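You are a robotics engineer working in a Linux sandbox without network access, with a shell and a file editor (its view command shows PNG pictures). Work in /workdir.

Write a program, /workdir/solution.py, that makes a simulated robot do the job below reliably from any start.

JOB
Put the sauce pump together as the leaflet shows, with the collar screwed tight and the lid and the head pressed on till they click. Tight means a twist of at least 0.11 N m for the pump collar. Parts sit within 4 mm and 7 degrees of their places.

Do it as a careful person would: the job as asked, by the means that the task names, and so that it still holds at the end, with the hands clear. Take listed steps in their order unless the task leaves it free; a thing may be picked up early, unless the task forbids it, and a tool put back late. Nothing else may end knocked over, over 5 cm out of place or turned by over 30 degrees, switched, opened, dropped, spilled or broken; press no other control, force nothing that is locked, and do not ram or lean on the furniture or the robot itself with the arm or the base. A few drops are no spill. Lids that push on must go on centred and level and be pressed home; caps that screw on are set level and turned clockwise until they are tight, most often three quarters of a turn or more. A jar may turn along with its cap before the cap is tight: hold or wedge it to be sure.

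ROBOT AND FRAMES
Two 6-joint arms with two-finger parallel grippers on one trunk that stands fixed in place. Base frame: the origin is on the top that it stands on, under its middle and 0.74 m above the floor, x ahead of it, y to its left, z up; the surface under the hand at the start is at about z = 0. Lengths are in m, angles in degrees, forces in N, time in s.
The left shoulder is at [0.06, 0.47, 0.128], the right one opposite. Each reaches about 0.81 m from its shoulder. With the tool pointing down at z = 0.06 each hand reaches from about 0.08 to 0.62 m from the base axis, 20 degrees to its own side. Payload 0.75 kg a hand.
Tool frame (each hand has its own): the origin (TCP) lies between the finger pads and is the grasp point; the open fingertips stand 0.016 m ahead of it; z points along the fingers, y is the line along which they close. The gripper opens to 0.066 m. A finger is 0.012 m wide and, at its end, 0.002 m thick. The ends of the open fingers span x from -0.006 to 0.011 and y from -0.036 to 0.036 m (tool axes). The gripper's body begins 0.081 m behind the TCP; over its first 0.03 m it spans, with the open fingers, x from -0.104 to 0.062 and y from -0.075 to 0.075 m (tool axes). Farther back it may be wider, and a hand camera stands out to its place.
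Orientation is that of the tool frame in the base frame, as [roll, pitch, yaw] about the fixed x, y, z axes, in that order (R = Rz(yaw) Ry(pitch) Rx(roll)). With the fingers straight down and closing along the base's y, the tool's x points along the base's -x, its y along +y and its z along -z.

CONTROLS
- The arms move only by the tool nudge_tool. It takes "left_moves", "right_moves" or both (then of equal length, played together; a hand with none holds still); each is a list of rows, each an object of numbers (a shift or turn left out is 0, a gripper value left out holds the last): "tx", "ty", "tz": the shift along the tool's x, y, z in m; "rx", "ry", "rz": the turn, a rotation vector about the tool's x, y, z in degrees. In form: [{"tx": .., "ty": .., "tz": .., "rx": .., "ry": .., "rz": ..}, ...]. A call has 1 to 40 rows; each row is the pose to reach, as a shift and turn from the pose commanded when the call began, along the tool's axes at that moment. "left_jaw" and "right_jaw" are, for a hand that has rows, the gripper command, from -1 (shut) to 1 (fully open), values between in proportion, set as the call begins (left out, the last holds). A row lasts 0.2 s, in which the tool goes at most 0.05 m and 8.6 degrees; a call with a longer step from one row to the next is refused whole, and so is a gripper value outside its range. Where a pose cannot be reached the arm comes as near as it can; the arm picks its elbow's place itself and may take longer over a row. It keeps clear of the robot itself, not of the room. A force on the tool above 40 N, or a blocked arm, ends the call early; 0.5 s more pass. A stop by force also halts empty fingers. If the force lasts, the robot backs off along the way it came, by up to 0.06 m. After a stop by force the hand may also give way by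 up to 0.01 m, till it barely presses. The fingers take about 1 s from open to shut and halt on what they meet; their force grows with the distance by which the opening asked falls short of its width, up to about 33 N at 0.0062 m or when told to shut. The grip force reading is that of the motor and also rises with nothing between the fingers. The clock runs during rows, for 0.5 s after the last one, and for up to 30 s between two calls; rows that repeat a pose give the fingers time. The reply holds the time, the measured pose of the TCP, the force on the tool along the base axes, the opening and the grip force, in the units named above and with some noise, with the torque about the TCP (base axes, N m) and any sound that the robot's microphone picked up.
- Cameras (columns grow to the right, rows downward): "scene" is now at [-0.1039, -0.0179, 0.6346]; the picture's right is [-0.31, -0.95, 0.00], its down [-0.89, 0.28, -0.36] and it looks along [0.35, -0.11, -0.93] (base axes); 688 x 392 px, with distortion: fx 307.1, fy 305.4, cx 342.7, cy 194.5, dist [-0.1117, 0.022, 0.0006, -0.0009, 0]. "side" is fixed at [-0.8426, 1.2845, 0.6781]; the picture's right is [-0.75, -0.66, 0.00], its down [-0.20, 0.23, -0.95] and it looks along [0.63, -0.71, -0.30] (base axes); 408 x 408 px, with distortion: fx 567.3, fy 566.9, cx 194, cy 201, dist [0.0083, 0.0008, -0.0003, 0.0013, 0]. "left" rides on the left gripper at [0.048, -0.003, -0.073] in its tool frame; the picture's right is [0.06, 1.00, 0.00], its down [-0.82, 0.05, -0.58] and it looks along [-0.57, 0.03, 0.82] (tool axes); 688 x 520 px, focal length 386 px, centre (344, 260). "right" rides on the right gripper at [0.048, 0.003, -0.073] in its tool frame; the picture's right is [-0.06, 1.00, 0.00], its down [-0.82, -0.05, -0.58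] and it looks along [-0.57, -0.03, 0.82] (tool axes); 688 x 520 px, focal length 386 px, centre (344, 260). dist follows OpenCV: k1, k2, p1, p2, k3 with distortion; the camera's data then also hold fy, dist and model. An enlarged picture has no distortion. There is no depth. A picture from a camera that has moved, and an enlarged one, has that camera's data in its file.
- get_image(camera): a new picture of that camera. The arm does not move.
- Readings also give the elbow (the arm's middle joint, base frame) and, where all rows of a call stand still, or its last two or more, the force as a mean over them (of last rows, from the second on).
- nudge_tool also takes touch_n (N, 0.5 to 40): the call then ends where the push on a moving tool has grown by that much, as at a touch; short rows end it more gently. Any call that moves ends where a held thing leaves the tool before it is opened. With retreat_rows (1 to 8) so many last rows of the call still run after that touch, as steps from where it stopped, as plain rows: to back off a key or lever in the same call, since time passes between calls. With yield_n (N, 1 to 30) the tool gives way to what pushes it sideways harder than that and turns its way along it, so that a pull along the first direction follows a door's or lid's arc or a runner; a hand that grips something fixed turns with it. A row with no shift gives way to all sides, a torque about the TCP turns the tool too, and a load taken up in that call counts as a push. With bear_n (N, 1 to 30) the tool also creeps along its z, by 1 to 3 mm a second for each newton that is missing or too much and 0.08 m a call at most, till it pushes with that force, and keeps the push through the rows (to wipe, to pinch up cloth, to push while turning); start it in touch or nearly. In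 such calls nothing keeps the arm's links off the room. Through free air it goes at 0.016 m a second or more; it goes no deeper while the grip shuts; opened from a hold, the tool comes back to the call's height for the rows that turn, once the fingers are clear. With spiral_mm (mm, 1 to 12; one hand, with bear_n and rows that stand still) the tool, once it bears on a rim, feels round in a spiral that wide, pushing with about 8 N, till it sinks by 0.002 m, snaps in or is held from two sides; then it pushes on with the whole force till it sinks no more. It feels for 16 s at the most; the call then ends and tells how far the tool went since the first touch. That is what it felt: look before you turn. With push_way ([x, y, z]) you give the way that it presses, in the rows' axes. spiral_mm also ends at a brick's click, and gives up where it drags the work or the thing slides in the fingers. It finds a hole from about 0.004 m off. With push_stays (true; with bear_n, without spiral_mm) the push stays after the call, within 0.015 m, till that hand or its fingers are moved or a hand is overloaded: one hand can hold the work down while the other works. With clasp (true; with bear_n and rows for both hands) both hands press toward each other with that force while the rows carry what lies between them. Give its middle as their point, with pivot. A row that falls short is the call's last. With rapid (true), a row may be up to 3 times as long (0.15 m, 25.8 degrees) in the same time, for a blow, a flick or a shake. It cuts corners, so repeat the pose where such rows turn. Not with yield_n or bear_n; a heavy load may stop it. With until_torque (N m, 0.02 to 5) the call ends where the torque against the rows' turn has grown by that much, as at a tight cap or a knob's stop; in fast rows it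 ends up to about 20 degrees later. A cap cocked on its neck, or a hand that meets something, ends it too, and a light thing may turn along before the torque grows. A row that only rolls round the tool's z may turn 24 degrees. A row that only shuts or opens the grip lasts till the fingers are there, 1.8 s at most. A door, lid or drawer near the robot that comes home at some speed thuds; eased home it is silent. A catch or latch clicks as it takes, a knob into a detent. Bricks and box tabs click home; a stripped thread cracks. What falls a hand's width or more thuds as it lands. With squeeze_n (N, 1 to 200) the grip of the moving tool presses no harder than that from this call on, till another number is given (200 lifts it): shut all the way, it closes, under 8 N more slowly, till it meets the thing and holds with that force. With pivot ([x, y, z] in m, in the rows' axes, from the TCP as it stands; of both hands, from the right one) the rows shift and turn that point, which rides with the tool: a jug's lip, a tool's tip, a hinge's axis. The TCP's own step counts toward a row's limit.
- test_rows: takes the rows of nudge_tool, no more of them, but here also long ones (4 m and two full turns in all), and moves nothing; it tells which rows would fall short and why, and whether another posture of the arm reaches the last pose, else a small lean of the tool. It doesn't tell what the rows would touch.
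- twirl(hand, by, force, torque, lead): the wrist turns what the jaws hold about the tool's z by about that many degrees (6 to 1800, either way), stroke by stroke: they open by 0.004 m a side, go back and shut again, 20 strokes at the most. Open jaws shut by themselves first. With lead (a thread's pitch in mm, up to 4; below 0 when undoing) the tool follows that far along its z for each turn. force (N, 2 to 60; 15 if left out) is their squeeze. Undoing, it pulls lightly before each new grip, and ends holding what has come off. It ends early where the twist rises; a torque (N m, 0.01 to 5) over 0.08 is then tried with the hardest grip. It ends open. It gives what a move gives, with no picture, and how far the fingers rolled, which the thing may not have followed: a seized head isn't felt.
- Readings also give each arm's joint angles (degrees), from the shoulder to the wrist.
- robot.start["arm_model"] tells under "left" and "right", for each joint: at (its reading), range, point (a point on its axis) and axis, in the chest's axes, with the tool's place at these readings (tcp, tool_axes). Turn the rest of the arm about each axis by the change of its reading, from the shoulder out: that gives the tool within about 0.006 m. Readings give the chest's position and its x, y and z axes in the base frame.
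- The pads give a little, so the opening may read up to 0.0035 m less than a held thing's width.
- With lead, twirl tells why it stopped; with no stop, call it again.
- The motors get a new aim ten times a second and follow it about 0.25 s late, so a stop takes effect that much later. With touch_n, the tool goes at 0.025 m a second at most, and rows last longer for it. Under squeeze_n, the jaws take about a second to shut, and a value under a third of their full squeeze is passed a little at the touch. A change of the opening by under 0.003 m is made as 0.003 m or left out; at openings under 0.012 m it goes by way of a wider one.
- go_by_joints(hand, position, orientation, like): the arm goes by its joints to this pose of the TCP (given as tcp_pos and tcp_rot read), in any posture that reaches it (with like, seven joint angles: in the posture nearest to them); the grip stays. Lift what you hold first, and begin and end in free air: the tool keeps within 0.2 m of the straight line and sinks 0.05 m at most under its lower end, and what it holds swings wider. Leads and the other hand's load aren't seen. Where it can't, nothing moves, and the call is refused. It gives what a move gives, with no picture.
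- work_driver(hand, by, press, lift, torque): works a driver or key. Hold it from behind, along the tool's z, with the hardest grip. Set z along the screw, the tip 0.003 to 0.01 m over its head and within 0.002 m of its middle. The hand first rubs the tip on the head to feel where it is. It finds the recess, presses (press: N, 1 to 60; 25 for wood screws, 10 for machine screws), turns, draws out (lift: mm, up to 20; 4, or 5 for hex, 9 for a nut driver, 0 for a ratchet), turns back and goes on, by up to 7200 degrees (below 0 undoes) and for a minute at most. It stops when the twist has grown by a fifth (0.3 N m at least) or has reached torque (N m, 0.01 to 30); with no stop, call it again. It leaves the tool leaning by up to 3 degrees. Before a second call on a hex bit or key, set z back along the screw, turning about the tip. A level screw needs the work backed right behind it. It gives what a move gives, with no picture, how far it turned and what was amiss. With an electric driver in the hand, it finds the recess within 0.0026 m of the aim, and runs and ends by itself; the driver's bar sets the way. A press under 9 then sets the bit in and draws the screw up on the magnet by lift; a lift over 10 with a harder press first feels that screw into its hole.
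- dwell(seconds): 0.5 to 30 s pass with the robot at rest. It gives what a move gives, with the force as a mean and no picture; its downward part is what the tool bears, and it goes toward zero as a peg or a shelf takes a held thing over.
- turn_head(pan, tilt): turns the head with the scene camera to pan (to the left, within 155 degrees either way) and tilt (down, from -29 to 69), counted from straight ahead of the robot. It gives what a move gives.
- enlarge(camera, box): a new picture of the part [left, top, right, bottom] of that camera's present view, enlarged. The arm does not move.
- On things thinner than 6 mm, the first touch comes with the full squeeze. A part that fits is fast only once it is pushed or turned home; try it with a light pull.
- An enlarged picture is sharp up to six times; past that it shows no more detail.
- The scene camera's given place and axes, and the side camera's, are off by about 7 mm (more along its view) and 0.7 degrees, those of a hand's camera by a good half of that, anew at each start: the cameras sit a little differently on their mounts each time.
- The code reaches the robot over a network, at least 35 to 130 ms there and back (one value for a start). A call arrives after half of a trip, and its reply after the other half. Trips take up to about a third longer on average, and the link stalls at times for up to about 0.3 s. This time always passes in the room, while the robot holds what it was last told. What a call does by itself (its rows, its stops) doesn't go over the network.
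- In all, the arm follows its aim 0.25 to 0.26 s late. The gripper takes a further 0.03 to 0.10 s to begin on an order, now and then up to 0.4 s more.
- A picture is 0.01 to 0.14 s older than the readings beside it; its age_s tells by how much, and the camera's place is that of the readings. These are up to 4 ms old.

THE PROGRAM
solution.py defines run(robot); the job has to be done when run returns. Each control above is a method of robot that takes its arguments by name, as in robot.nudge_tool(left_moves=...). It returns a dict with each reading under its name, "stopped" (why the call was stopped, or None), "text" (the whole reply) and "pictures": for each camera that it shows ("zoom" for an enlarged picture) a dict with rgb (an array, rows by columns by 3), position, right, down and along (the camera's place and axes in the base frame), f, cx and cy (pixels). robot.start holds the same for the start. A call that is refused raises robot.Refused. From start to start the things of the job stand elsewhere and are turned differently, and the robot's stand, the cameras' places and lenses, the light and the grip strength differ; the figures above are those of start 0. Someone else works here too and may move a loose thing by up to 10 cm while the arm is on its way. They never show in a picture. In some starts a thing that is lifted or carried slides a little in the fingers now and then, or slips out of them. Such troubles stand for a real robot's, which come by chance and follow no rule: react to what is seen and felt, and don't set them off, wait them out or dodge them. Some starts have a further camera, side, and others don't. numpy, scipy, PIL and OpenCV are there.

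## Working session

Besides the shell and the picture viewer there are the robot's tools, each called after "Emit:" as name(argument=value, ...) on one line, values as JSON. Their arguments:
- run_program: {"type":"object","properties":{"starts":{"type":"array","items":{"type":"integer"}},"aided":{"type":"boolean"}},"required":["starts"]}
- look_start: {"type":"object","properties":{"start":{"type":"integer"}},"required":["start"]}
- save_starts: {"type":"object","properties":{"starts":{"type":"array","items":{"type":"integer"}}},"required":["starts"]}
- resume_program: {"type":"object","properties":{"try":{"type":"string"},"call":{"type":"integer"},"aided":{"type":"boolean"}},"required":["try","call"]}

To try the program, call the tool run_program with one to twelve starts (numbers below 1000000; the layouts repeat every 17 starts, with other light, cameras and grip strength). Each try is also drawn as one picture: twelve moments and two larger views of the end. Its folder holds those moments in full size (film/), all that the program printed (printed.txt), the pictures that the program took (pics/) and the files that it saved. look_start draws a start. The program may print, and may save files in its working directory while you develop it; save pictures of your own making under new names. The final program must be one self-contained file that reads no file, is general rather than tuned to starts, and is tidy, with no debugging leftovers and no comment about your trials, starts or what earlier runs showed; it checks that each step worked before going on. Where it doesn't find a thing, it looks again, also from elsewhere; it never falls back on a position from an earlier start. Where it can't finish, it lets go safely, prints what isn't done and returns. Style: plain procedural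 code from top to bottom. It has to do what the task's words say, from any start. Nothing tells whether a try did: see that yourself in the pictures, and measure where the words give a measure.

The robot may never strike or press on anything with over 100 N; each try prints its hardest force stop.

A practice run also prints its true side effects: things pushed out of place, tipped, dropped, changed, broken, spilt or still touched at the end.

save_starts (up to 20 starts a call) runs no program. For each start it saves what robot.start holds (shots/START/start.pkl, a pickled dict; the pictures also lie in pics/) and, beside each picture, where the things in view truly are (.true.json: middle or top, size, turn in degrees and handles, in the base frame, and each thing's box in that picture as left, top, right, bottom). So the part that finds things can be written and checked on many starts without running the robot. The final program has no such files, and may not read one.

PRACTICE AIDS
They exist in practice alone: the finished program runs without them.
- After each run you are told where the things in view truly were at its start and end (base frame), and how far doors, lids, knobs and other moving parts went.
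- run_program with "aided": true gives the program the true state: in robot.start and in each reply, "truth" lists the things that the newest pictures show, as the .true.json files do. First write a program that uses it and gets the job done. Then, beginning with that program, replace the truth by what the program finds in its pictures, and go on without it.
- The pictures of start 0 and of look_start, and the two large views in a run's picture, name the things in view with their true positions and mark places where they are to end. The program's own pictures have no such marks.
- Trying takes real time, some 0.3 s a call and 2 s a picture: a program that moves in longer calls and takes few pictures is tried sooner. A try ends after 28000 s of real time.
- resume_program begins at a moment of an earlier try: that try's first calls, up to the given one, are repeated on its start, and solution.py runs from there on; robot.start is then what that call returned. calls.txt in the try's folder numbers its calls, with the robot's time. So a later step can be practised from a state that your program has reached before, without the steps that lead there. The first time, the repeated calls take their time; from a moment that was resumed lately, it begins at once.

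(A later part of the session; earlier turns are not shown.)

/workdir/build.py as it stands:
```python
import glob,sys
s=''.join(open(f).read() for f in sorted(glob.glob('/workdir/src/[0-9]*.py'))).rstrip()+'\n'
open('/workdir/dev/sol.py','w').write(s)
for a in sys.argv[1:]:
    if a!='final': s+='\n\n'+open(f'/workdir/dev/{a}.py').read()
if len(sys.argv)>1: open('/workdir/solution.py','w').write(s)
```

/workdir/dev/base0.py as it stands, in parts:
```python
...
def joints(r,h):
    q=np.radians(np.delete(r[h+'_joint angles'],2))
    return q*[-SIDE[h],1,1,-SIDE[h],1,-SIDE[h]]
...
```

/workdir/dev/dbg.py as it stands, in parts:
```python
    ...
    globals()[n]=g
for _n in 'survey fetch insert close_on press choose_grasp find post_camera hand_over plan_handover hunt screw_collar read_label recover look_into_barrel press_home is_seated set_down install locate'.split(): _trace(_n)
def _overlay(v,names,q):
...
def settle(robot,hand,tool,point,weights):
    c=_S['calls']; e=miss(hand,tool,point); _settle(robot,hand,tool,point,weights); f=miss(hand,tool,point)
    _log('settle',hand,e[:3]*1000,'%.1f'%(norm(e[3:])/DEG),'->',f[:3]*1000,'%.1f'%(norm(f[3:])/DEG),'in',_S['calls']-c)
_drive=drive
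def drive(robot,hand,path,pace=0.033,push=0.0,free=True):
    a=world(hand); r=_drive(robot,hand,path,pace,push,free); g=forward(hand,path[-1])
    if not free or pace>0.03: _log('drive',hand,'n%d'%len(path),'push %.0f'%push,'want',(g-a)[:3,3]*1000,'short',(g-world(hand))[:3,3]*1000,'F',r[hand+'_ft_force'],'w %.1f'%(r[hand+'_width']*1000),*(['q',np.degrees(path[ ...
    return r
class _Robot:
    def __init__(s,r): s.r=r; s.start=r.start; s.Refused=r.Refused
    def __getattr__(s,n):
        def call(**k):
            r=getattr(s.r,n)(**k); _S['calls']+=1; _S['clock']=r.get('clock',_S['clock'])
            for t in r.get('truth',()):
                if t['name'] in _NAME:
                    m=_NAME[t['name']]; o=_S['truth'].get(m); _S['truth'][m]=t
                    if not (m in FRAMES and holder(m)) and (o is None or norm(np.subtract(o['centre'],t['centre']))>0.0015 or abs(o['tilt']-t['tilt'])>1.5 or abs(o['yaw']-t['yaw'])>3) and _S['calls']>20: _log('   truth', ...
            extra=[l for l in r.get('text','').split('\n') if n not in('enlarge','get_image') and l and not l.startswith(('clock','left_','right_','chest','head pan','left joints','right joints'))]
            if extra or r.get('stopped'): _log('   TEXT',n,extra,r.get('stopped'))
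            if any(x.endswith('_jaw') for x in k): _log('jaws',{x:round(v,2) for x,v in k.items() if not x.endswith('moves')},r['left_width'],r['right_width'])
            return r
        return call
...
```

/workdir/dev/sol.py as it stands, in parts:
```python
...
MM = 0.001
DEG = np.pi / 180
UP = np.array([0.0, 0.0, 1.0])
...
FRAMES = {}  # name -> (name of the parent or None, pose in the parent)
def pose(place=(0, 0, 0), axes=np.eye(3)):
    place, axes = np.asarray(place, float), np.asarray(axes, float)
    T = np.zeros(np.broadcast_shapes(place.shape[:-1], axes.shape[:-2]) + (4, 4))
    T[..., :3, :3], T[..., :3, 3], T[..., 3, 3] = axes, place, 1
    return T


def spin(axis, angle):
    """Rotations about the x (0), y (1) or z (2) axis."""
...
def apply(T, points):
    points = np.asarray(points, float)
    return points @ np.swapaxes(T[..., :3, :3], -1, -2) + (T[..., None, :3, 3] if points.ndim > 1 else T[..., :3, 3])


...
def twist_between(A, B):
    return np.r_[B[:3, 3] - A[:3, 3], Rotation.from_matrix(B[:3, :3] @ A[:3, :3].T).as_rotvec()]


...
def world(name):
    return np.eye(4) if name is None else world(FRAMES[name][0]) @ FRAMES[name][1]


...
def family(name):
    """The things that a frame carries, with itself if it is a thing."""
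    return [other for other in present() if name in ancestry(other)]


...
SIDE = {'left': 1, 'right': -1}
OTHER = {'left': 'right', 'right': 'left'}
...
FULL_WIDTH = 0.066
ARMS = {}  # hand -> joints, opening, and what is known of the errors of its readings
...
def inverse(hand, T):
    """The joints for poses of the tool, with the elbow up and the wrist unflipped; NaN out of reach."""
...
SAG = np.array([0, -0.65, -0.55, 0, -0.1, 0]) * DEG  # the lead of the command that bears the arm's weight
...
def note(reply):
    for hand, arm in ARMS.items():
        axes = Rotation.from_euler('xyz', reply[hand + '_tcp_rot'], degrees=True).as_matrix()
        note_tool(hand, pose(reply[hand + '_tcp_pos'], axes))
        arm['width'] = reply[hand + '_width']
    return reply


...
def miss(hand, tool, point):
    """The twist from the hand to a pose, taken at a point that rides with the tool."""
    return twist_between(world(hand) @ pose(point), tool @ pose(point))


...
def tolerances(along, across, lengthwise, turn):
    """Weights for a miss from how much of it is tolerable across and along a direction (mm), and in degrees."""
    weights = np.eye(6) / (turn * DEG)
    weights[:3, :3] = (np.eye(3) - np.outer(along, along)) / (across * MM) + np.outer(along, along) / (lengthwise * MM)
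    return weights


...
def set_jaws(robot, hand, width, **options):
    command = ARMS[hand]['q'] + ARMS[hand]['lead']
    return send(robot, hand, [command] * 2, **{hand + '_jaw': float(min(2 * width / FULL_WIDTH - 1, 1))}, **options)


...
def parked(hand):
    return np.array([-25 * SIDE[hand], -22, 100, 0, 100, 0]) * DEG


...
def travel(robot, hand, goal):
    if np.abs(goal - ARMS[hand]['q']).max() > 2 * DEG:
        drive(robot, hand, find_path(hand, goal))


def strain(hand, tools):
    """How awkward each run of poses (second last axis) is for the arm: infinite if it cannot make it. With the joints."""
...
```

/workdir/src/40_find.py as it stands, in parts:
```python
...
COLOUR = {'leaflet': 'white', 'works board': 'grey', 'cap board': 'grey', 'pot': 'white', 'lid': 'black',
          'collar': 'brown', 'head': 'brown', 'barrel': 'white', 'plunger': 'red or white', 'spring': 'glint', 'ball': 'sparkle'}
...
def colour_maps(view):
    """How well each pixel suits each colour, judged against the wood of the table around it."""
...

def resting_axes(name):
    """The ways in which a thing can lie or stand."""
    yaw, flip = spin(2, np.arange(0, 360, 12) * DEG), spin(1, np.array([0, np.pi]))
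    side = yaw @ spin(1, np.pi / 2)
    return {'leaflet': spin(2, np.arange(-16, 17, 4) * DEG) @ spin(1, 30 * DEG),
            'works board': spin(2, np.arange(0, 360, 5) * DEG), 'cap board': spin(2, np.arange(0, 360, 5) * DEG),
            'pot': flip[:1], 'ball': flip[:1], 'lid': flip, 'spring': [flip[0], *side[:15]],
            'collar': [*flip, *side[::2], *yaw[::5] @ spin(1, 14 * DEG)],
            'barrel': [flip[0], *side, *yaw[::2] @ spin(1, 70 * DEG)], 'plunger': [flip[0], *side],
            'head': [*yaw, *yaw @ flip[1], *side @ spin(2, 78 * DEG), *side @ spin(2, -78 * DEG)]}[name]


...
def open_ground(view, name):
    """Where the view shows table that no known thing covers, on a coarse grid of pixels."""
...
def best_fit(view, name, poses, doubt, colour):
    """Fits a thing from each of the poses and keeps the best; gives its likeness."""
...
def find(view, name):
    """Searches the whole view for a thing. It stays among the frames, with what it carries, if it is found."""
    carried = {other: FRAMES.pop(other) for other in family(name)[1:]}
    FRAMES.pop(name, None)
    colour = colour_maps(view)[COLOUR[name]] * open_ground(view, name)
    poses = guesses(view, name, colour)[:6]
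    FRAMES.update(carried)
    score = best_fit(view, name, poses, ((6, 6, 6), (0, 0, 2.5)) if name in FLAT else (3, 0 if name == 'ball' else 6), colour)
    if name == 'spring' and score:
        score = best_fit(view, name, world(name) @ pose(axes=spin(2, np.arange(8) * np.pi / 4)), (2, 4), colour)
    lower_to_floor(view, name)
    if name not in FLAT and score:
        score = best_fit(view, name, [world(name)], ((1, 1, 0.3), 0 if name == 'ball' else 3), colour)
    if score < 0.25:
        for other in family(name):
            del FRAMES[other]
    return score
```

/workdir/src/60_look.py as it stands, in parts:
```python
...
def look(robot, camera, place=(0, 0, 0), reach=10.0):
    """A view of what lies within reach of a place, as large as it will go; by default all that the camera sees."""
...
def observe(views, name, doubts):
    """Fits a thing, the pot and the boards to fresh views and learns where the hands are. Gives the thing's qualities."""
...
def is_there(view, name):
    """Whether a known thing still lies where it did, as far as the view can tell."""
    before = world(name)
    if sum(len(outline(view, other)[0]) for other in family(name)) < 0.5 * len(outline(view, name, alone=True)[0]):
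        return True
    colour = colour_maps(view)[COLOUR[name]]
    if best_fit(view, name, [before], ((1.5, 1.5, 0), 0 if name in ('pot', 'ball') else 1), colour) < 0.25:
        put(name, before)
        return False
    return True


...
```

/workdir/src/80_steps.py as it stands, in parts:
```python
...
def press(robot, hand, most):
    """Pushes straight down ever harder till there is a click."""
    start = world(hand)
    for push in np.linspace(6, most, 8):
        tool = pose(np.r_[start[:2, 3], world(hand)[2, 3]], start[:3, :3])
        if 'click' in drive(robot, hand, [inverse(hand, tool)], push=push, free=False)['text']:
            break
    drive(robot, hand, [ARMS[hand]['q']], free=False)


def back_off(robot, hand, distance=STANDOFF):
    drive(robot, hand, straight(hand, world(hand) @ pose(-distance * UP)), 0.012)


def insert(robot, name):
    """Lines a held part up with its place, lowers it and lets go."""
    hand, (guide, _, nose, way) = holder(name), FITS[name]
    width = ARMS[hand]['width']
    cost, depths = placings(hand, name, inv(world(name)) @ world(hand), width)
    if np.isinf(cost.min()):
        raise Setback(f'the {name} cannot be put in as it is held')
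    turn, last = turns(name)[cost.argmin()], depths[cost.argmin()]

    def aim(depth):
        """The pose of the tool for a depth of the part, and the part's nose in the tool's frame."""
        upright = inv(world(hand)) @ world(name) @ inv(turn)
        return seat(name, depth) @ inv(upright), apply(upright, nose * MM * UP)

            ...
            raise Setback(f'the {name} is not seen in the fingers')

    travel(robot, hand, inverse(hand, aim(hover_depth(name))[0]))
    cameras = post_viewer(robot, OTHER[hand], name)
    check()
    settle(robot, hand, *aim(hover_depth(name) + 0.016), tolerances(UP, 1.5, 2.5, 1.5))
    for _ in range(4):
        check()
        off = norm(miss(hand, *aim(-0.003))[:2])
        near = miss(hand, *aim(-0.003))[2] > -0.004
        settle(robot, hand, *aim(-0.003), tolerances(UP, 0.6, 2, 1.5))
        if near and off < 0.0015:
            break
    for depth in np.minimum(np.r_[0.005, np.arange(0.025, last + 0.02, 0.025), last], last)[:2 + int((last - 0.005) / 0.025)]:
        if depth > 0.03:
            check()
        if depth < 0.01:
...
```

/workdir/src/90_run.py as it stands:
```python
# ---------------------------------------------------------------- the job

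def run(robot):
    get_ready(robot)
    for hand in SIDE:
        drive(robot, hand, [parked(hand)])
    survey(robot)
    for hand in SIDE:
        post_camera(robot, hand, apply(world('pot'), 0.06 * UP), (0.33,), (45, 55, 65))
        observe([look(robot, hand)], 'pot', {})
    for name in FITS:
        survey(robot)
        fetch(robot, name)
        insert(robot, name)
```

```bash
cd /workdir && ls runs/015_start13/pics | sed -n '9,30p' | tr '\n' ' '; echo; for f in runs/015_start13/pics/004_right.json runs/015_start13/pics/21[0-9]*.json runs/015_start13/pics/22[89]*.json; do echo $f; tr -d ' \n' < $f | cut -c1-260; echo; done; sed -n '208,231p' runs/015_start13/calls.txt | tr '\n' ';'
```

```text
002_scene.json 002_scene.png 003_left.json 003_left.png 004_right.json 004_right.png 007_zoom.json 007_zoom.png 008_zoom.json 008_zoom.png 009_zoom.json 009_zoom.png 010_zoom.json 010_zoom.png 012_zoom.json 012_zoom.png 013_zoom.json 013_zoom.png 014_zoom.json 014_zoom.png 015_zoom.json 015_zoom.png 
runs/015_start13/pics/004_right.json
{"position":[0.281,-0.3366,0.329],"right":[0.0595,0.9982,-0.0082],"down":[0.8248,-0.0445,0.5638],"along":[0.5624,-0.0402,-0.8259],"f":385.9,"cx":344.0,"cy":260.0,"age_s":0.042}

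runs/015_start13/pics/211_zoom.json
{"position":[0.2312,-0.3326,0.1417],"right":[-0.3976,0.917,0.0329],"down":[0.7659,0.3118,0.5623],"along":[0.5053,0.2488,-0.8263],"f":385.9,"cx":344.0,"cy":260.0,"age_s":0.028}

runs/015_start13/pics/217_zoom.json
{"position":[0.2292,-0.3303,0.0967],"right":[-0.3902,0.9204,0.0264],"down":[0.7602,0.3058,0.5732],"along":[0.5195,0.2437,-0.8191],"f":385.9,"cx":344.0,"cy":260.0,"age_s":0.035}

runs/015_start13/pics/22[89]*.json

208 235.0 s nudge_tool;209 236.4 s nudge_tool;210 237.8 s nudge_tool;211 237.9 s enlarge;212 238.0 s enlarge;213 238.1 s enlarge;214 239.9 s nudge_tool;215 241.3 s nudge_tool;216 242.7 s nudge_tool;217 242.8 s enlarge;218 242.8 s enlarge;219 242.9 s enlarge;220 244.7 s nudge_tool;221 246.1 s nudge_tool;222 247.5 s nudge_tool;223 248.9 s nudge_tool;224 250.3 s nudge_tool;225 251.7 s nudge_tool;226 253.1 s nudge_tool;227 254.5 s nudge_tool;228 254.6 s enlarge;229 254.7 s enlarge;230 254.8 s enlarge;231 256.6 s nudge_tool;bash: runs/015_start13/pics/22[89]*.json: No such file or directory
```

```bash
cd /workdir && python3 - <<'E'
import re
def sub(f,a,b,c=1):
    s=open(f).read(); assert a in s,(f,a); open(f,'w').write(s.replace(a,b,c))
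sub('src/40_find.py','''def resting_axes(name):''','''def colour_of(view, name):
    """How well each pixel suits a thing or what it carries."""
    return np.max([colour_maps(view)[COLOUR[other]] for other in [name, *family(name)]], 0)


def resting_axes(name):''')
sub('src/40_find.py','''    carried = {other: FRAMES.pop(other) for other in family(name)[1:]}
    FRAMES.pop(name, None)
    colour = colour_maps(view)[COLOUR[name]] * open_ground(view, name)
''','''    colour = colour_of(view, name)
    carried = {other: FRAMES.pop(other) for other in family(name)[1:]}
    FRAMES.pop(name, None)
    colour = colour * open_ground(view, name)
''')
sub('src/60_look.py','''    colour = colour_maps(view)[COLOUR[name]]
    if best_fit(view, name, [before], ((1.5, 1.5, 0), 0 if name in ('pot', 'ball') else 1), colour) < 0.25:''','''    if best_fit(view, name, [before], ((1.5, 1.5, 0), 0 if name in ('pot', 'ball') else 1), colour_of(view, name)) < 0.25:''')
sub('src/80_steps.py','''    for push in np.linspace(6, most, 8):
        tool = pose(np.r_[start[:2, 3], world(hand)[2, 3]], start[:3, :3])
        if 'click' in drive''','''    for push in np.linspace(6, most, 14):
        tool = pose(np.r_[start[:2, 3], world(hand)[2, 3]], start[:3, :3])
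        if 'heard' in drive''')
sub('src/80_steps.py','aim(-0.003)','aim(-0.005)',10)
sub('src/80_steps.py','''def insert(robot, name):''','''def screw_collar(robot):
    """Takes the collar from straight above and turns it clockwise till it is tight."""
    place = apply(world('collar'), 22 * MM * UP)
    tools = pose(place, spin(2, np.arange(0, 360, 15) * DEG) @ spin(1, np.pi))
    options = []
    for hand in SIDE:
        cost, q = strain(hand, np.stack([pose(0.03 * UP) @ tools, tools], 1))
        options += [(c + abs(joints[0, 5]), hand, tool) for c, joints, tool in zip(cost, q, tools) if np.isfinite(c)]
    _, hand, tool = min(options, key=lambda option: option[0])
    travel(robot, OTHER[hand], parked(OTHER[hand]))
    set_jaws(robot, hand, FULL_WIDTH)
    travel(robot, hand, inverse(hand, pose(0.03 * UP) @ tool))
    for lift in (0.0, 0.0):
        observe([look(robot, hand), look(robot, 'scene', place, 0.1)], 'collar', {'collar': ((0.5, 0.5, 2), (1, 1, 0))})
        tool = pose(apply(world('collar'), 22 * MM * UP), tool[:3, :3])
        settle(robot, hand, tool, 0 * UP, tolerances(UP, 0.8, 2, 1))
    for torque in (0.07, 0.15, 0.15):
        note(robot.twirl(hand=hand, by=900, force=15, torque=torque, lead=3))
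        observe([look(robot, hand), look(robot, 'scene', place, 0.1)], 'collar', {'collar': ((0.5, 0.5, 2), (1, 1, 0))})
    ARMS[hand]['lead'] = SAG
    set_jaws(robot, hand, FULL_WIDTH)
    back_off(robot, hand, 0.03)


def insert(robot, name):''')
sub('src/90_run.py','''        insert(robot, name)''','''        insert(robot, name)
        if name == 'collar':
            screw_collar(robot)''')
s=open('dev/dbg.py').read()
s=s.replace('''class _Robot:''','''_nudge=nudge
def nudge(robot,hand,tool,point,weights,free=True):
    a=miss(hand,tool,point); q=ARMS[hand]['q'].copy(); l=ARMS[hand]['lead']-SAG; r=_nudge(robot,hand,tool,point,weights,free); b=miss(hand,tool,point)
    f=lambda v:' '.join('%5.2f'%x for x in v/DEG)
    print(hand,'c%d'%_S['calls'],a[:3]*1000,'->',b[:3]*1000,'| lead',f(l[:3]),'| want',f(_S['path'][-1]-q),'| got',f(ARMS[hand]['q']-q),file=_NUD,flush=True); return r
_NUD=open('nudges.txt','w')
_enlarge=enlarge
def enlarge(robot,camera,box):
    if camera in SIDE: q=ARMS[camera]['q'].copy(); T=world(camera)
    r=_enlarge(robot,camera,box)
    if camera in SIDE and norm(twist_between(T,world(camera))[:3])>0.0005: print(camera,'c%d'%_S['calls'],'PICTURE moved',twist_between(T,world(camera))[:3]*1000,' '.join('%5.2f'%x for x in (ARMS[camera]['q']-q)/DEG),file=_NUD,flush=True)
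    return r
class _Robot:''')
s=s.replace("a=world(hand); r=_drive(","a=world(hand); _S['path']=path; r=_drive(")
s=s.replace("for _n in 'survey","for _n in 'survey")
open('dev/dbg.py','w').write(s)
E
python3 build.py dbg
```

```text
(no output)
```

Emit:
run_program(starts=[1,5,13], aided=true)

```text
start 1: the program ran to its end; ended at 46 s after 44 calls; force stops 0; side effects: none; picture: runs/016_start1/film.png
truly, at the start (base frame, m): sauce pot middle [0.205, -0.033, 0.059], turned 126.0 degrees; pump barrel middle [0.33, -0.182, 0.073], turned 55.0 degrees; valve ball middle [0.238, -0.274, 0.015], turned 43.0 degrees; pump spring middle [0.273, -0.284, 0.046], turned -174.0 degrees; pump plunger middle [0.196, -0.282, 0.058], turned -81.0 degrees; pot lid middle [0.316, 0.193, 0.028], turned 73.0 degrees; pump collar middle [0.133, 0.21, 0.026], turned 162.0 degrees; pump head middle [0.147, 0.126, 0.024], turned -111.0 degrees; sauce pump leaflet middle [0.504, 0.02, 0.133], turned -91.0 degrees; sauce pump cap board middle [0.255, 0.17, 0.009], turned -90.0 degrees; sauce pump works board middle [0.239, -0.235, 0.017], turned -81.0 degrees
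truly, at the end (base frame, m): sauce pot middle [0.205, -0.033, 0.059], turned 126.0 degrees; pump barrel middle [0.33, -0.182, 0.073], turned 55.0 degrees; valve ball middle [0.238, -0.274, 0.015], turned 43.0 degrees; pump spring middle [0.273, -0.284, 0.046], turned -174.0 degrees; pump plunger middle [0.196, -0.282, 0.058], turned -81.0 degrees; pot lid middle [0.318, 0.158, 0.028], turned 54.0 degrees; pump collar middle [0.133, 0.21, 0.026], turned 162.0 degrees; pump head middle [0.147, 0.126, 0.024], turned -111.0 degrees; sauce pump cap board middle [0.255, 0.17, 0.009], turned -90.0 degrees; sauce pump leaflet middle [0.504, 0.02, 0.133], turned -91.0 degrees; sauce pump works board middle [0.239, -0.235, 0.017], turned -81.0 degrees
           ~~~~~~^^^^^^^^^^^^^^^^^^^^^^^^^^^^^^^^
  File "solution.py", line 850, in drive
    reply = send(robot, hand, q[1:] + lead + bend)
  File "solution.py", line 833, in send
    raise Setback(f"the {hand} arm was stopped: {reply['stopped']}")
<run_path>.Setback: the left arm was stopped: stopped in row 7 (left hand): the held thing left the tool; the commanded pose is now the measured one

real 52 s, cpu 8 s

start 5: the program ran to its end; ended at 142 s after 120 calls; force stops 0; side effects: pump barrel is still touched; picture: runs/016_start5/film.png
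truly, at the start (base frame, m): sauce pot middle [0.236, -0.03, 0.059], turned 33.0 degrees; pump barrel middle [0.374, -0.257, 0.073], turned -113.0 degrees; valve ball middle [0.23, -0.23, 0.015], turned -23.0 degrees; pump spring middle [0.2, -0.177, 0.046], turned 49.0 degrees; pump plunger middle [0.24, -0.27, 0.058], turned -90.0 degrees; pot lid middle [0.378, 0.196, 0.028], turned -175.0 degrees; pump collar middle [0.206, 0.21, 0.026], turned -117.0 degrees; pump head middle [0.235, 0.128, 0.024], turned -90.0 degrees; sauce pump cap board middle [0.305, 0.17, 0.009], turned -90.0 degrees; sauce pump works board middle [0.29, -0.23, 0.017], turned -90.0 degrees; sauce pump leaflet middle [0.547, -0.163, 0.133], turned -83.0 degrees
truly, at the end (base frame, m): sauce pot middle [0.236, -0.03, 0.059], turned 33.0 degrees; pump barrel middle [0.237, -0.027, 0.209], turned -67.0 degrees; valve ball middle [0.23, -0.23, 0.015], turned -23.0 degrees; pump spring middle [0.2, -0.177, 0.046], turned 49.0 degrees; pump plunger middle [0.24, -0.27, 0.058], turned -90.0 degrees; pot lid middle [0.236, -0.03, 0.124], turned 80.0 degrees; pump collar middle [0.206, 0.21, 0.026], turned -117.0 degrees; pump head middle [0.236, 0.128, 0.024], turned -90.0 degrees; sauce pump cap board middle [0.305, 0.17, 0.009], turned -90.0 degrees; sauce pump works board middle [0.29, -0.23, 0.017], turned -90.0 degrees; sauce pump leaflet middle [0.547, -0.163, 0.133], turned -83.0 degrees
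ile "solution.py", line 1492, in run
    try: _run(_Robot(robot))
         ~~~~^^^^^^^^^^^^^^^
  File "solution.py", line 1411, in run
    insert(robot, name)
    ~~~~~~^^^^^^^^^^^^^
  File "solution.py", line 1431, in g
    try: r=f(*a,**k)
           ~^^^^^^^^
  File "solution.py", line 1388, in insert
    raise Setback(f'the {name} does not go in')
<run_path>.Setback: the barrel does not go in

real 142 s, cpu 12 s

start 13: the program ran to its end; ended at 792 s after 536 calls; force stops 0; side effects: none; picture: runs/016_start13/film.png
truly, at the start (base frame, m): sauce pot middle [0.145, -0.013, 0.059], turned -94.0 degrees; pump barrel middle [0.219, -0.164, 0.073], turned 90.0 degrees; valve ball middle [0.267, -0.311, 0.015], turned -23.0 degrees; pump spring middle [0.143, -0.141, 0.038], turned 170.0 degrees; pump plunger middle [0.138, -0.284, 0.058], turned -88.0 degrees; pot lid middle [0.272, 0.213, 0.028], turned 84.0 degrees; pump collar middle [0.096, 0.228, 0.026], turned 115.0 degrees; pump head middle [0.133, 0.115, 0.024], turned -18.0 degrees; sauce pump works board middle [0.187, -0.242, 0.017], turned -88.0 degrees; label feeder middle [0.176, 0.64, 0.038], turned -90.0 degrees; sauce pump leaflet middle [0.453, -0.007, 0.133], turned -90.0 degrees; sauce pump cap board middle [0.205, 0.17, 0.009], turned -90.0 degrees
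truly, at the end (base frame, m): sauce pot middle [0.145, -0.014, 0.059], turned -94.0 degrees; pump barrel middle [0.146, -0.014, 0.094], turned 106.0 degrees; pump spring middle [0.145, -0.013, 0.089], turned -56.0 degrees; pump plunger middle [0.146, -0.014, 0.176], turned 68.0 degrees; pot lid middle [0.145, -0.014, 0.124], turned 55.0 degrees; pump collar middle [0.145, -0.014, 0.154], turned -22.0 degrees; pump head middle [0.17, -0.014, 0.227], turned 89.0 degrees; sauce pump cap board middle [0.205, 0.17, 0.009], turned -90.0 degrees; sauce pump works board middle [0.187, -0.242, 0.017], turned -88.0 degrees; sauce pump leaflet middle [0.453, -0.007, 0.133], turned -90.0 degrees
real 676 s, cpu 52 s
```

```bash
cd /workdir && cut -c1-250 runs/016_start13/log.txt | sed -n '/insert plunger/,$p' | grep -v -E "drive (left|right) n[0-9] push 0.* q \[|truth (ball|spring)|post_camera|choose_grasp" | cut -c1-330 | sed 's/ cpu [0-9.]*//' | head -130
```

```text
 410/ 394 c346  insert plunger
 421/ 403 c351   obs 43 plunger [60 55 48] | plunger [-0.3 -2.7  3.4] 1.3 | left [-0.4  0.4 -0.8] 0.1 | right [-0.4 -3.3 -0.4] 1.1 | pot [0.2 0.1 0. ] 0.0
 427/ 406 c355   settle right [ -2.2   0.9 -12.7] 1.0 -> [-0.4  0.4 -0.2] 0.6 in 4
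 427/ 408 c358   obs 44 plunger [55 52 53] | plunger [-0.  -0.  -0.7] 0.2 | left [0.1 0.  0.2] 0.1 | right [ 0.1 -0.1 -0.6] 0.1 | pot [-0.1 -0.1  0. ] 0.0
 434/ 413 c362   settle right [-2.1 -1.1 -3.6] 0.5 -> [-0.2 -0.2  0.7] 1.0 in 4
 434/ 416 c365   obs 45 plunger [56 55 52] | plunger [ 0.1 -0.3 -0.3] 0.0 | left [-0.1  0.   0. ] 0.1 | right [ 0.1 -0.2  0. ] 0.1 | pot [-0.1 -0.1  0. ] 0.0
 439/ 419 c368   settle right [-1.9 -1.4  0.9] 0.9 -> [ 0.   0.2 -0.1] 1.2 in 3
 439/ 421 c371   obs 46 plunger [56 53 52] | plunger [ 0.2 -0.2  0.1] 0.1 | left [-0.2  0.1 -0. ] 0.1 | right [ 0.2 -0.3  0.1] 0.1 | pot [-0.1  0.   0. ] 0.0
 451/ 428 c379   settle right [-1.6 -1.6 -0.2] 1.0 -> [ 0.3 -1.2 -1.7] 1.1 in 8
 451/ 431 c382   obs 47 plunger [60 53 52] | plunger [-0.1  0.1  0.1] 0.2 | left [-0.2  0.   0. ] 0.0 | right [-0.1  0.  -0.2] 0.1 | pot [ 0.  -0.1  0. ] 0.0
 463/ 441 c390   settle right [-1.2 -3.1 -1.7] 1.0 -> [-0.1  1.4  1.1] 2.1 in 8
 464/ 443 c391      truth barrel [0.144, -0.015, 0.095] yaw 106.0 tilt 4
 464/ 443 c391   drive right n1 push 0 want [ 0.   2.6 -8.5] short [ 0.3  0.5 -2.8] F [-0.6, 0.9, 4.2] w 10.5
 467/ 447 c392      truth barrel [0.146, -0.013, 0.094] yaw 107.0 tilt 0
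 467/ 447 c392   drive right n3 push 0 want [ -2.1  -3.1 -23.3] short [-0.1 -0.4 -0.2] F [0.4, 10.6, 3.6] w 10.5
 467/ 449 c395   obs 48 plunger [ 0 49 56] | plunger [-0.  -0.9 -0.9] 1.0 | left [-0.2  0.1  0.1] 0.1 | right [ 0.5 -0.9 -0.3] 0.3 | pot [0.1 0.1 0. ] 0.0
 470/ 452 c396   drive right n2 push 0 want [ -2.6  -1.3 -16.8] short [ -0.2   0.4 -14.3] F [-0.4, 3.5, 11.6] w 10.5
 471/ 453 c397   jaws {'right_jaw': -0.44} 0.0465 0.0185
 473/ 457 c401   obs 49 plunger [ 0 53 52] | plunger [1.4 0.7 8.3] 0.3 | left [ 0.1 -0.1  0.1] 0.1 | right [ 0.3 -1.3 -0.9] 0.5 | pot [-0.1  0.1  0. ] 0.0
 473/ 457 c401  survey
 485/ 468 c412  fetch collar
 492/ 473 c414   obs 50 collar [67] | collar [-0.5  0.6 -0.1] 1.3 | left [-1.8 -0.4 -0.5] 0.7
 495/ 474 c415   jaws {'left_jaw': 0.96} 0.0645 0.0185
 498/ 475 c417   settle left [ 4.   3.  -7.3] 1.3 -> [-0.3 -0.7  1.8] 0.3 in 2
 498/ 475 c417   close_on left collar 438
 499/ 476 c418    settle left [ 16.9   3.9 -29.4] 0.3 -> [ 0.6  1.8 -1.3] 0.4 in 1
 499/ 477 c419    obs 51 collar [67] | collar [0.3 0.  0. ] 0.4 | left [-0.3 -0.3 -1. ] 0.3
 505/ 480 c423    settle left [ 0.7  1.9 -0.6] 0.5 -> [ 0.   0.5 -0.7] 0.6 in 4
 507/ 481 c424    jaws {'left_jaw': -1.0, 'squeeze_n': 200} 0.0475 0.0185
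 510/ 483 c426   obs 52 collar [77] | collar [-0.7 -0.1 -0.3] 0.1
 510/ 483 c426  insert collar
 518/ 492 c431   obs 53 collar [69 70 61] | collar [-0.   0.7  0.2] 0.1 | left [-0.1  0.5  0.3] 0.3 | right [-0.5  3.   3. ] 1.0 | pot [-0.2  0.   0. ] 0.0
 525/ 497 c435   settle left [-2.6  0.6 -8.9] 1.5 -> [0.4 0.8 0.4] 0.8 in 4
 525/ 499 c438   obs 54 collar [65 70 65] | collar [-0.4 -0.   0.4] 0.0 | left [-0.4 -0.   0.4] 0.0 | right [-0.1 -0.6  1.2] 0.1 | pot [-0.1  0.2  0. ] 0.0
 536/ 506 c445   settle left [  1.2   1.2 -36.2] 0.9 -> [ 0.4  0.2 -1.2] 0.5 in 7
 536/ 509 c448   obs 55 collar [57 69 75] | collar [-0.3  0.   0.3] 0.1 | left [-0.2 -0.   0.3] 0.1 | right [-0.3 -0.   0.4] 0.1 | pot [ 0.1 -0.1  0. ] 0.0
 542/ 511 c451   settle left [ 1.   0.5 -1.6] 0.5 -> [ 0.1 -0.  -1.5] 0.5 in 3
 543/ 513 c452   drive left n1 push 0 want [ -0.1   0.2 -11.2] short [ 0.8  0.5 -0.9] F [-1.5, 3.6, 0.0] w 47.3
 546/ 515 c453   drive left n3 push 0 want [  0.3  -0.3 -21.2] short [0.3 1.1 0.3] F [0.5, -11.9, 1.1] w 47.3
 546/ 517 c456   obs 56 collar [55 69 72] | collar [-0.2 -0.4  0.2] 0.2 | left [-0.1 -0.4  0.1] 0.1 | right [0.1 0.2 0.6] 0.1 | pot [0.  0.2 0. ] 0.0
 549/ 519 c457   drive left n3 push 0 want [  0.3   1.2 -25. ] short [-1.7  0.  -1.9] F [0.5, -1.2, 3.7] w 47.3
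 549/ 522 c460   obs 57 collar [56 74 73] | collar [ 0.  -0.1 -0. ] 0.2 | left [ 0.  -0.2 -0.1] 0.1 | right [-0.4  0.5  0.2] 0.2 | pot [ 0.2 -0.2  0. ] 0.0
 551/ 523 c461      truth plunger [0.146, -0.015, 0.177] yaw 65.0 tilt 2
 551/ 523 c461   drive left n1 push 0 want [-0.6  0.1 -8.9] short [-1.4  0.9 -3.1] F [-0.4, -1.4, 9.1] w 47.3
 553/ 524 c462      truth plunger [0.146, -0.014, 0.176] yaw 66.0 tilt 0
 553/ 524 c462      truth collar [0.145, -0.014, 0.154] yaw 27.0 tilt 0
 553/ 524 c462   jaws {'left_jaw': 0.68} 0.0553 0.0185
 555/ 527 c466   obs 58 collar [78 74 71] | collar [-0.1  0.1 -1.4] 0.2 | left [-0.3  0.3  0.5] 0.0 | right [0.3 0.1 0. ] 0.1 | pot [-0.1 -0.1  0. ] 0.0
 555/ 527 c466  screw_collar
 562/ 530 c468   jaws {'right_jaw': 1.0} 0.0553 0.066
 565/ 533 c471   obs 59 collar [59 67] | collar [ 0.4 -0.1  0. ] 0.2 | right [ 1.4  0.7 -0.6] 0.8 | pot [ 0.3 -0.   0. ] 0.0
 569/ 534 c473   settle right [ -2.9   2.9 -21.7] 3.1 -> [-0.5  0.1 -0.3] 0.1 in 2
 569/ 536 c475   obs 60 collar [66  0] | collar [ 0.1 -0.1 -0.3] 0.4 | right [ 0.7 -0.2 -0.3] 0.2 | pot [0.1 0.  0. ] 0.0
 571/ 536 c476   settle right [-2.6  0.7  0. ] 0.4 -> [ 0.2 -0.6 -0.5] 0.5 in 1
 606/ 549 c477      truth collar [0.145, -0.014, 0.154] yaw 8.0 tilt 0
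 606/ 549 c477      TEXT twirl ['fingers rolled: 19.0', 'strokes: 2', 'stopped: the twist at the wrist rose to the torque asked for'] the twist at the wrist rose to the torque asked for
 606/ 550 c479   obs 61 collar [72 76] | collar [-0.   0.4 -0. ] 0.3 | right [ 3.2  0.8 -0.3] 0.9 | pot [0.1 0.1 0. ] 0.0
 664/ 573 c480      truth collar [0.145, -0.014, 0.154] yaw -21.0 tilt 0
 664/ 573 c480      TEXT twirl ['fingers rolled: 28.0', 'strokes: 3', 'stopped: the arm has no room for the strokes'] the arm has no room for the strokes
 664/ 575 c482   obs 62 collar [78  0] | collar [-0.2 -0.3 -0.3] 0.7 | right [ 1.8 -2.8 -0.4] 0.8 | pot [ 0. -0.  0.] 0.0
 725/ 604 c483      TEXT twirl ['fingers rolled: 3.0', 'strokes: 3'] None
 725/ 606 c485   obs 63 collar [74  0] | collar [ 0.2  0.  -0.1] 0.2 | right [ 0.4 -0.4 -0.3] 0.3 | pot [0.1 0.  0. ] 0.0
 726/ 607 c486   jaws {'right_jaw': 1.0} 0.0553 0.066
 728/ 608 c487  survey
 734/ 617 c497  fetch head
 742/ 621 c499   obs 64 head [69] | head [-1.4  0.9  0.3] 1.4 | left [-0.9  0.9 -1.6] 1.3 | pot [-0.1 -2.8  0. ] 0.0
 744/ 622 c500   jaws {'left_jaw': 0.61} 0.0523 0.066
 745/ 623 c501   settle left [-1.7 -2.6 -3.4] 0.2 -> [ 0.4 -1.3 -0.6] 0.6 in 1
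 745/ 623 c501   close_on left head 2928
 750/ 626 c504    settle left [ -8.4  -6.2 -35.2] 0.6 -> [ 0.6 -0.4 -0.9] 0.8 in 3
 750/ 627 c505    obs 65 head [78] | head [1.5 1.4 0.8] 1.4 | left [0.3 0.3 0.3] 1.4
 754/ 628 c507    settle left [ 2.7  0.1 -0.9] 0.9 -> [ 0.2 -0.1  0.7] 0.9 in 2
 755/ 630 c508    jaws {'left_jaw': -1.0, 'squeeze_n': 200} 0.0364 0.066
 757/ 633 c510   obs 66 head [74] | head [1.9 1.3 0.4] 0.7 | left [1.1 1.1 0.5] 0.2 | pot [0.3 0.4 0. ] 0.0
 757/ 633 c510  insert head
 767/ 645 c515   obs 67 head [71 71 67] | head [-0.5  0.9  2.1] 0.5 | left [-0.3  0.7  2. ] 0.8 | right [-1.   2.5  4.1] 0.8 | pot [0.1 2.3 0. ] 0.0
 771/ 649 c517   settle left [ -1.5   3.6 -20.4] 3.3 -> [ 0.4 -0.4  1.1] 0.8 in 2
 771/ 652 c520   obs 68 head [69 69 77] | head [ 0.3 -0.   0.3] 0.0 | left [ 0.3 -0.   0.2] 0.1 | right [0.2 0.1 0.2] 0.1 | pot [0.1 0.1 0. ] 0.0
 775/ 656 c522   settle left [ 0.1 -0.2 -3.1] 0.8 -> [ 0.3  0.3 -1.1] 0.6 in 2
 776/ 657 c523   drive left n1 push 0 want [  0.    0.3 -11.1] short [-0.2  0.8 -0.7] F [0.6, -10.7, 5.8] w 36.4
 778/ 659 c524   drive left n1 push 0 want [-0.5  1.4 -9.7] short [-0.6  0.2 -8.1] F [-0.4, -10.2, 8.3] w 36.4
 778/ 659 c524   press left 30
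 780/ 661 c525    drive left n1 push 6 want [0. 0. 0.] short [ 1.7 -1.4  0.5] F [-1.4, 9.2, -1.0] w 36.4
 781/ 662 c526    drive left n1 push 8 want [ 1.7 -1.4 -0. ] short [ 1.1 -2.   0.4] F [1.7, -9.7, 12.2] w 36.4
 783/ 664 c527    drive left n1 push 10 want [ 1.1 -2.   0. ] short [ 1.4 -1.   2.7] F [0.5, -2.3, 12.8] w 36.4
 784/ 665 c528    drive left n1 push 12 want [ 1.4 -1.   0. ] short [ 1.8 -3.1  0.4] F [2.4, -9.2, 14.7] w 36.4
 785/ 667 c529    drive left n1 push 13 want [ 1.8 -3.1  0. ] short [ 2.1 -3.1  0.9] F [-0.5, 7.8, 10.2] w 36.4
 787/ 669 c530       TEXT nudge_tool ['heard: snap'] None
 787/ 669 c530    drive left n1 push 15 want [ 2.1 -3.1 -0. ] short [ 1.6 -1.7  4. ] F [1.8, -3.0, 14.7] w 36.4
 788/ 671 c531    drive left n1 push 0 want [0. 0. 0.] short [-0.6 -0.9 -0.1] F [-0.2, 1.4, -1.0] w 36.4
 789/ 673 c532      truth plunger [0.146, -0.014, 0.176] yaw 68.0 tilt 0
 789/ 673 c532      truth head [0.17, -0.014, 0.227] yaw 90.0 tilt 2
 789/ 673 c532   jaws {'left_jaw': 0.35} 0.0445 0.066
 791/ 676 c536   obs 69 head [73 66 76] | head [ 0.5 -0.4 -0.9] 2.0 | left [-0.   0.8  0.4] 0.2 | right [-0.1 -0.2 -0. ] 0.2 | pot [-0.1  0.1  0. ] 0.0
 791/ 676 c536  END
```

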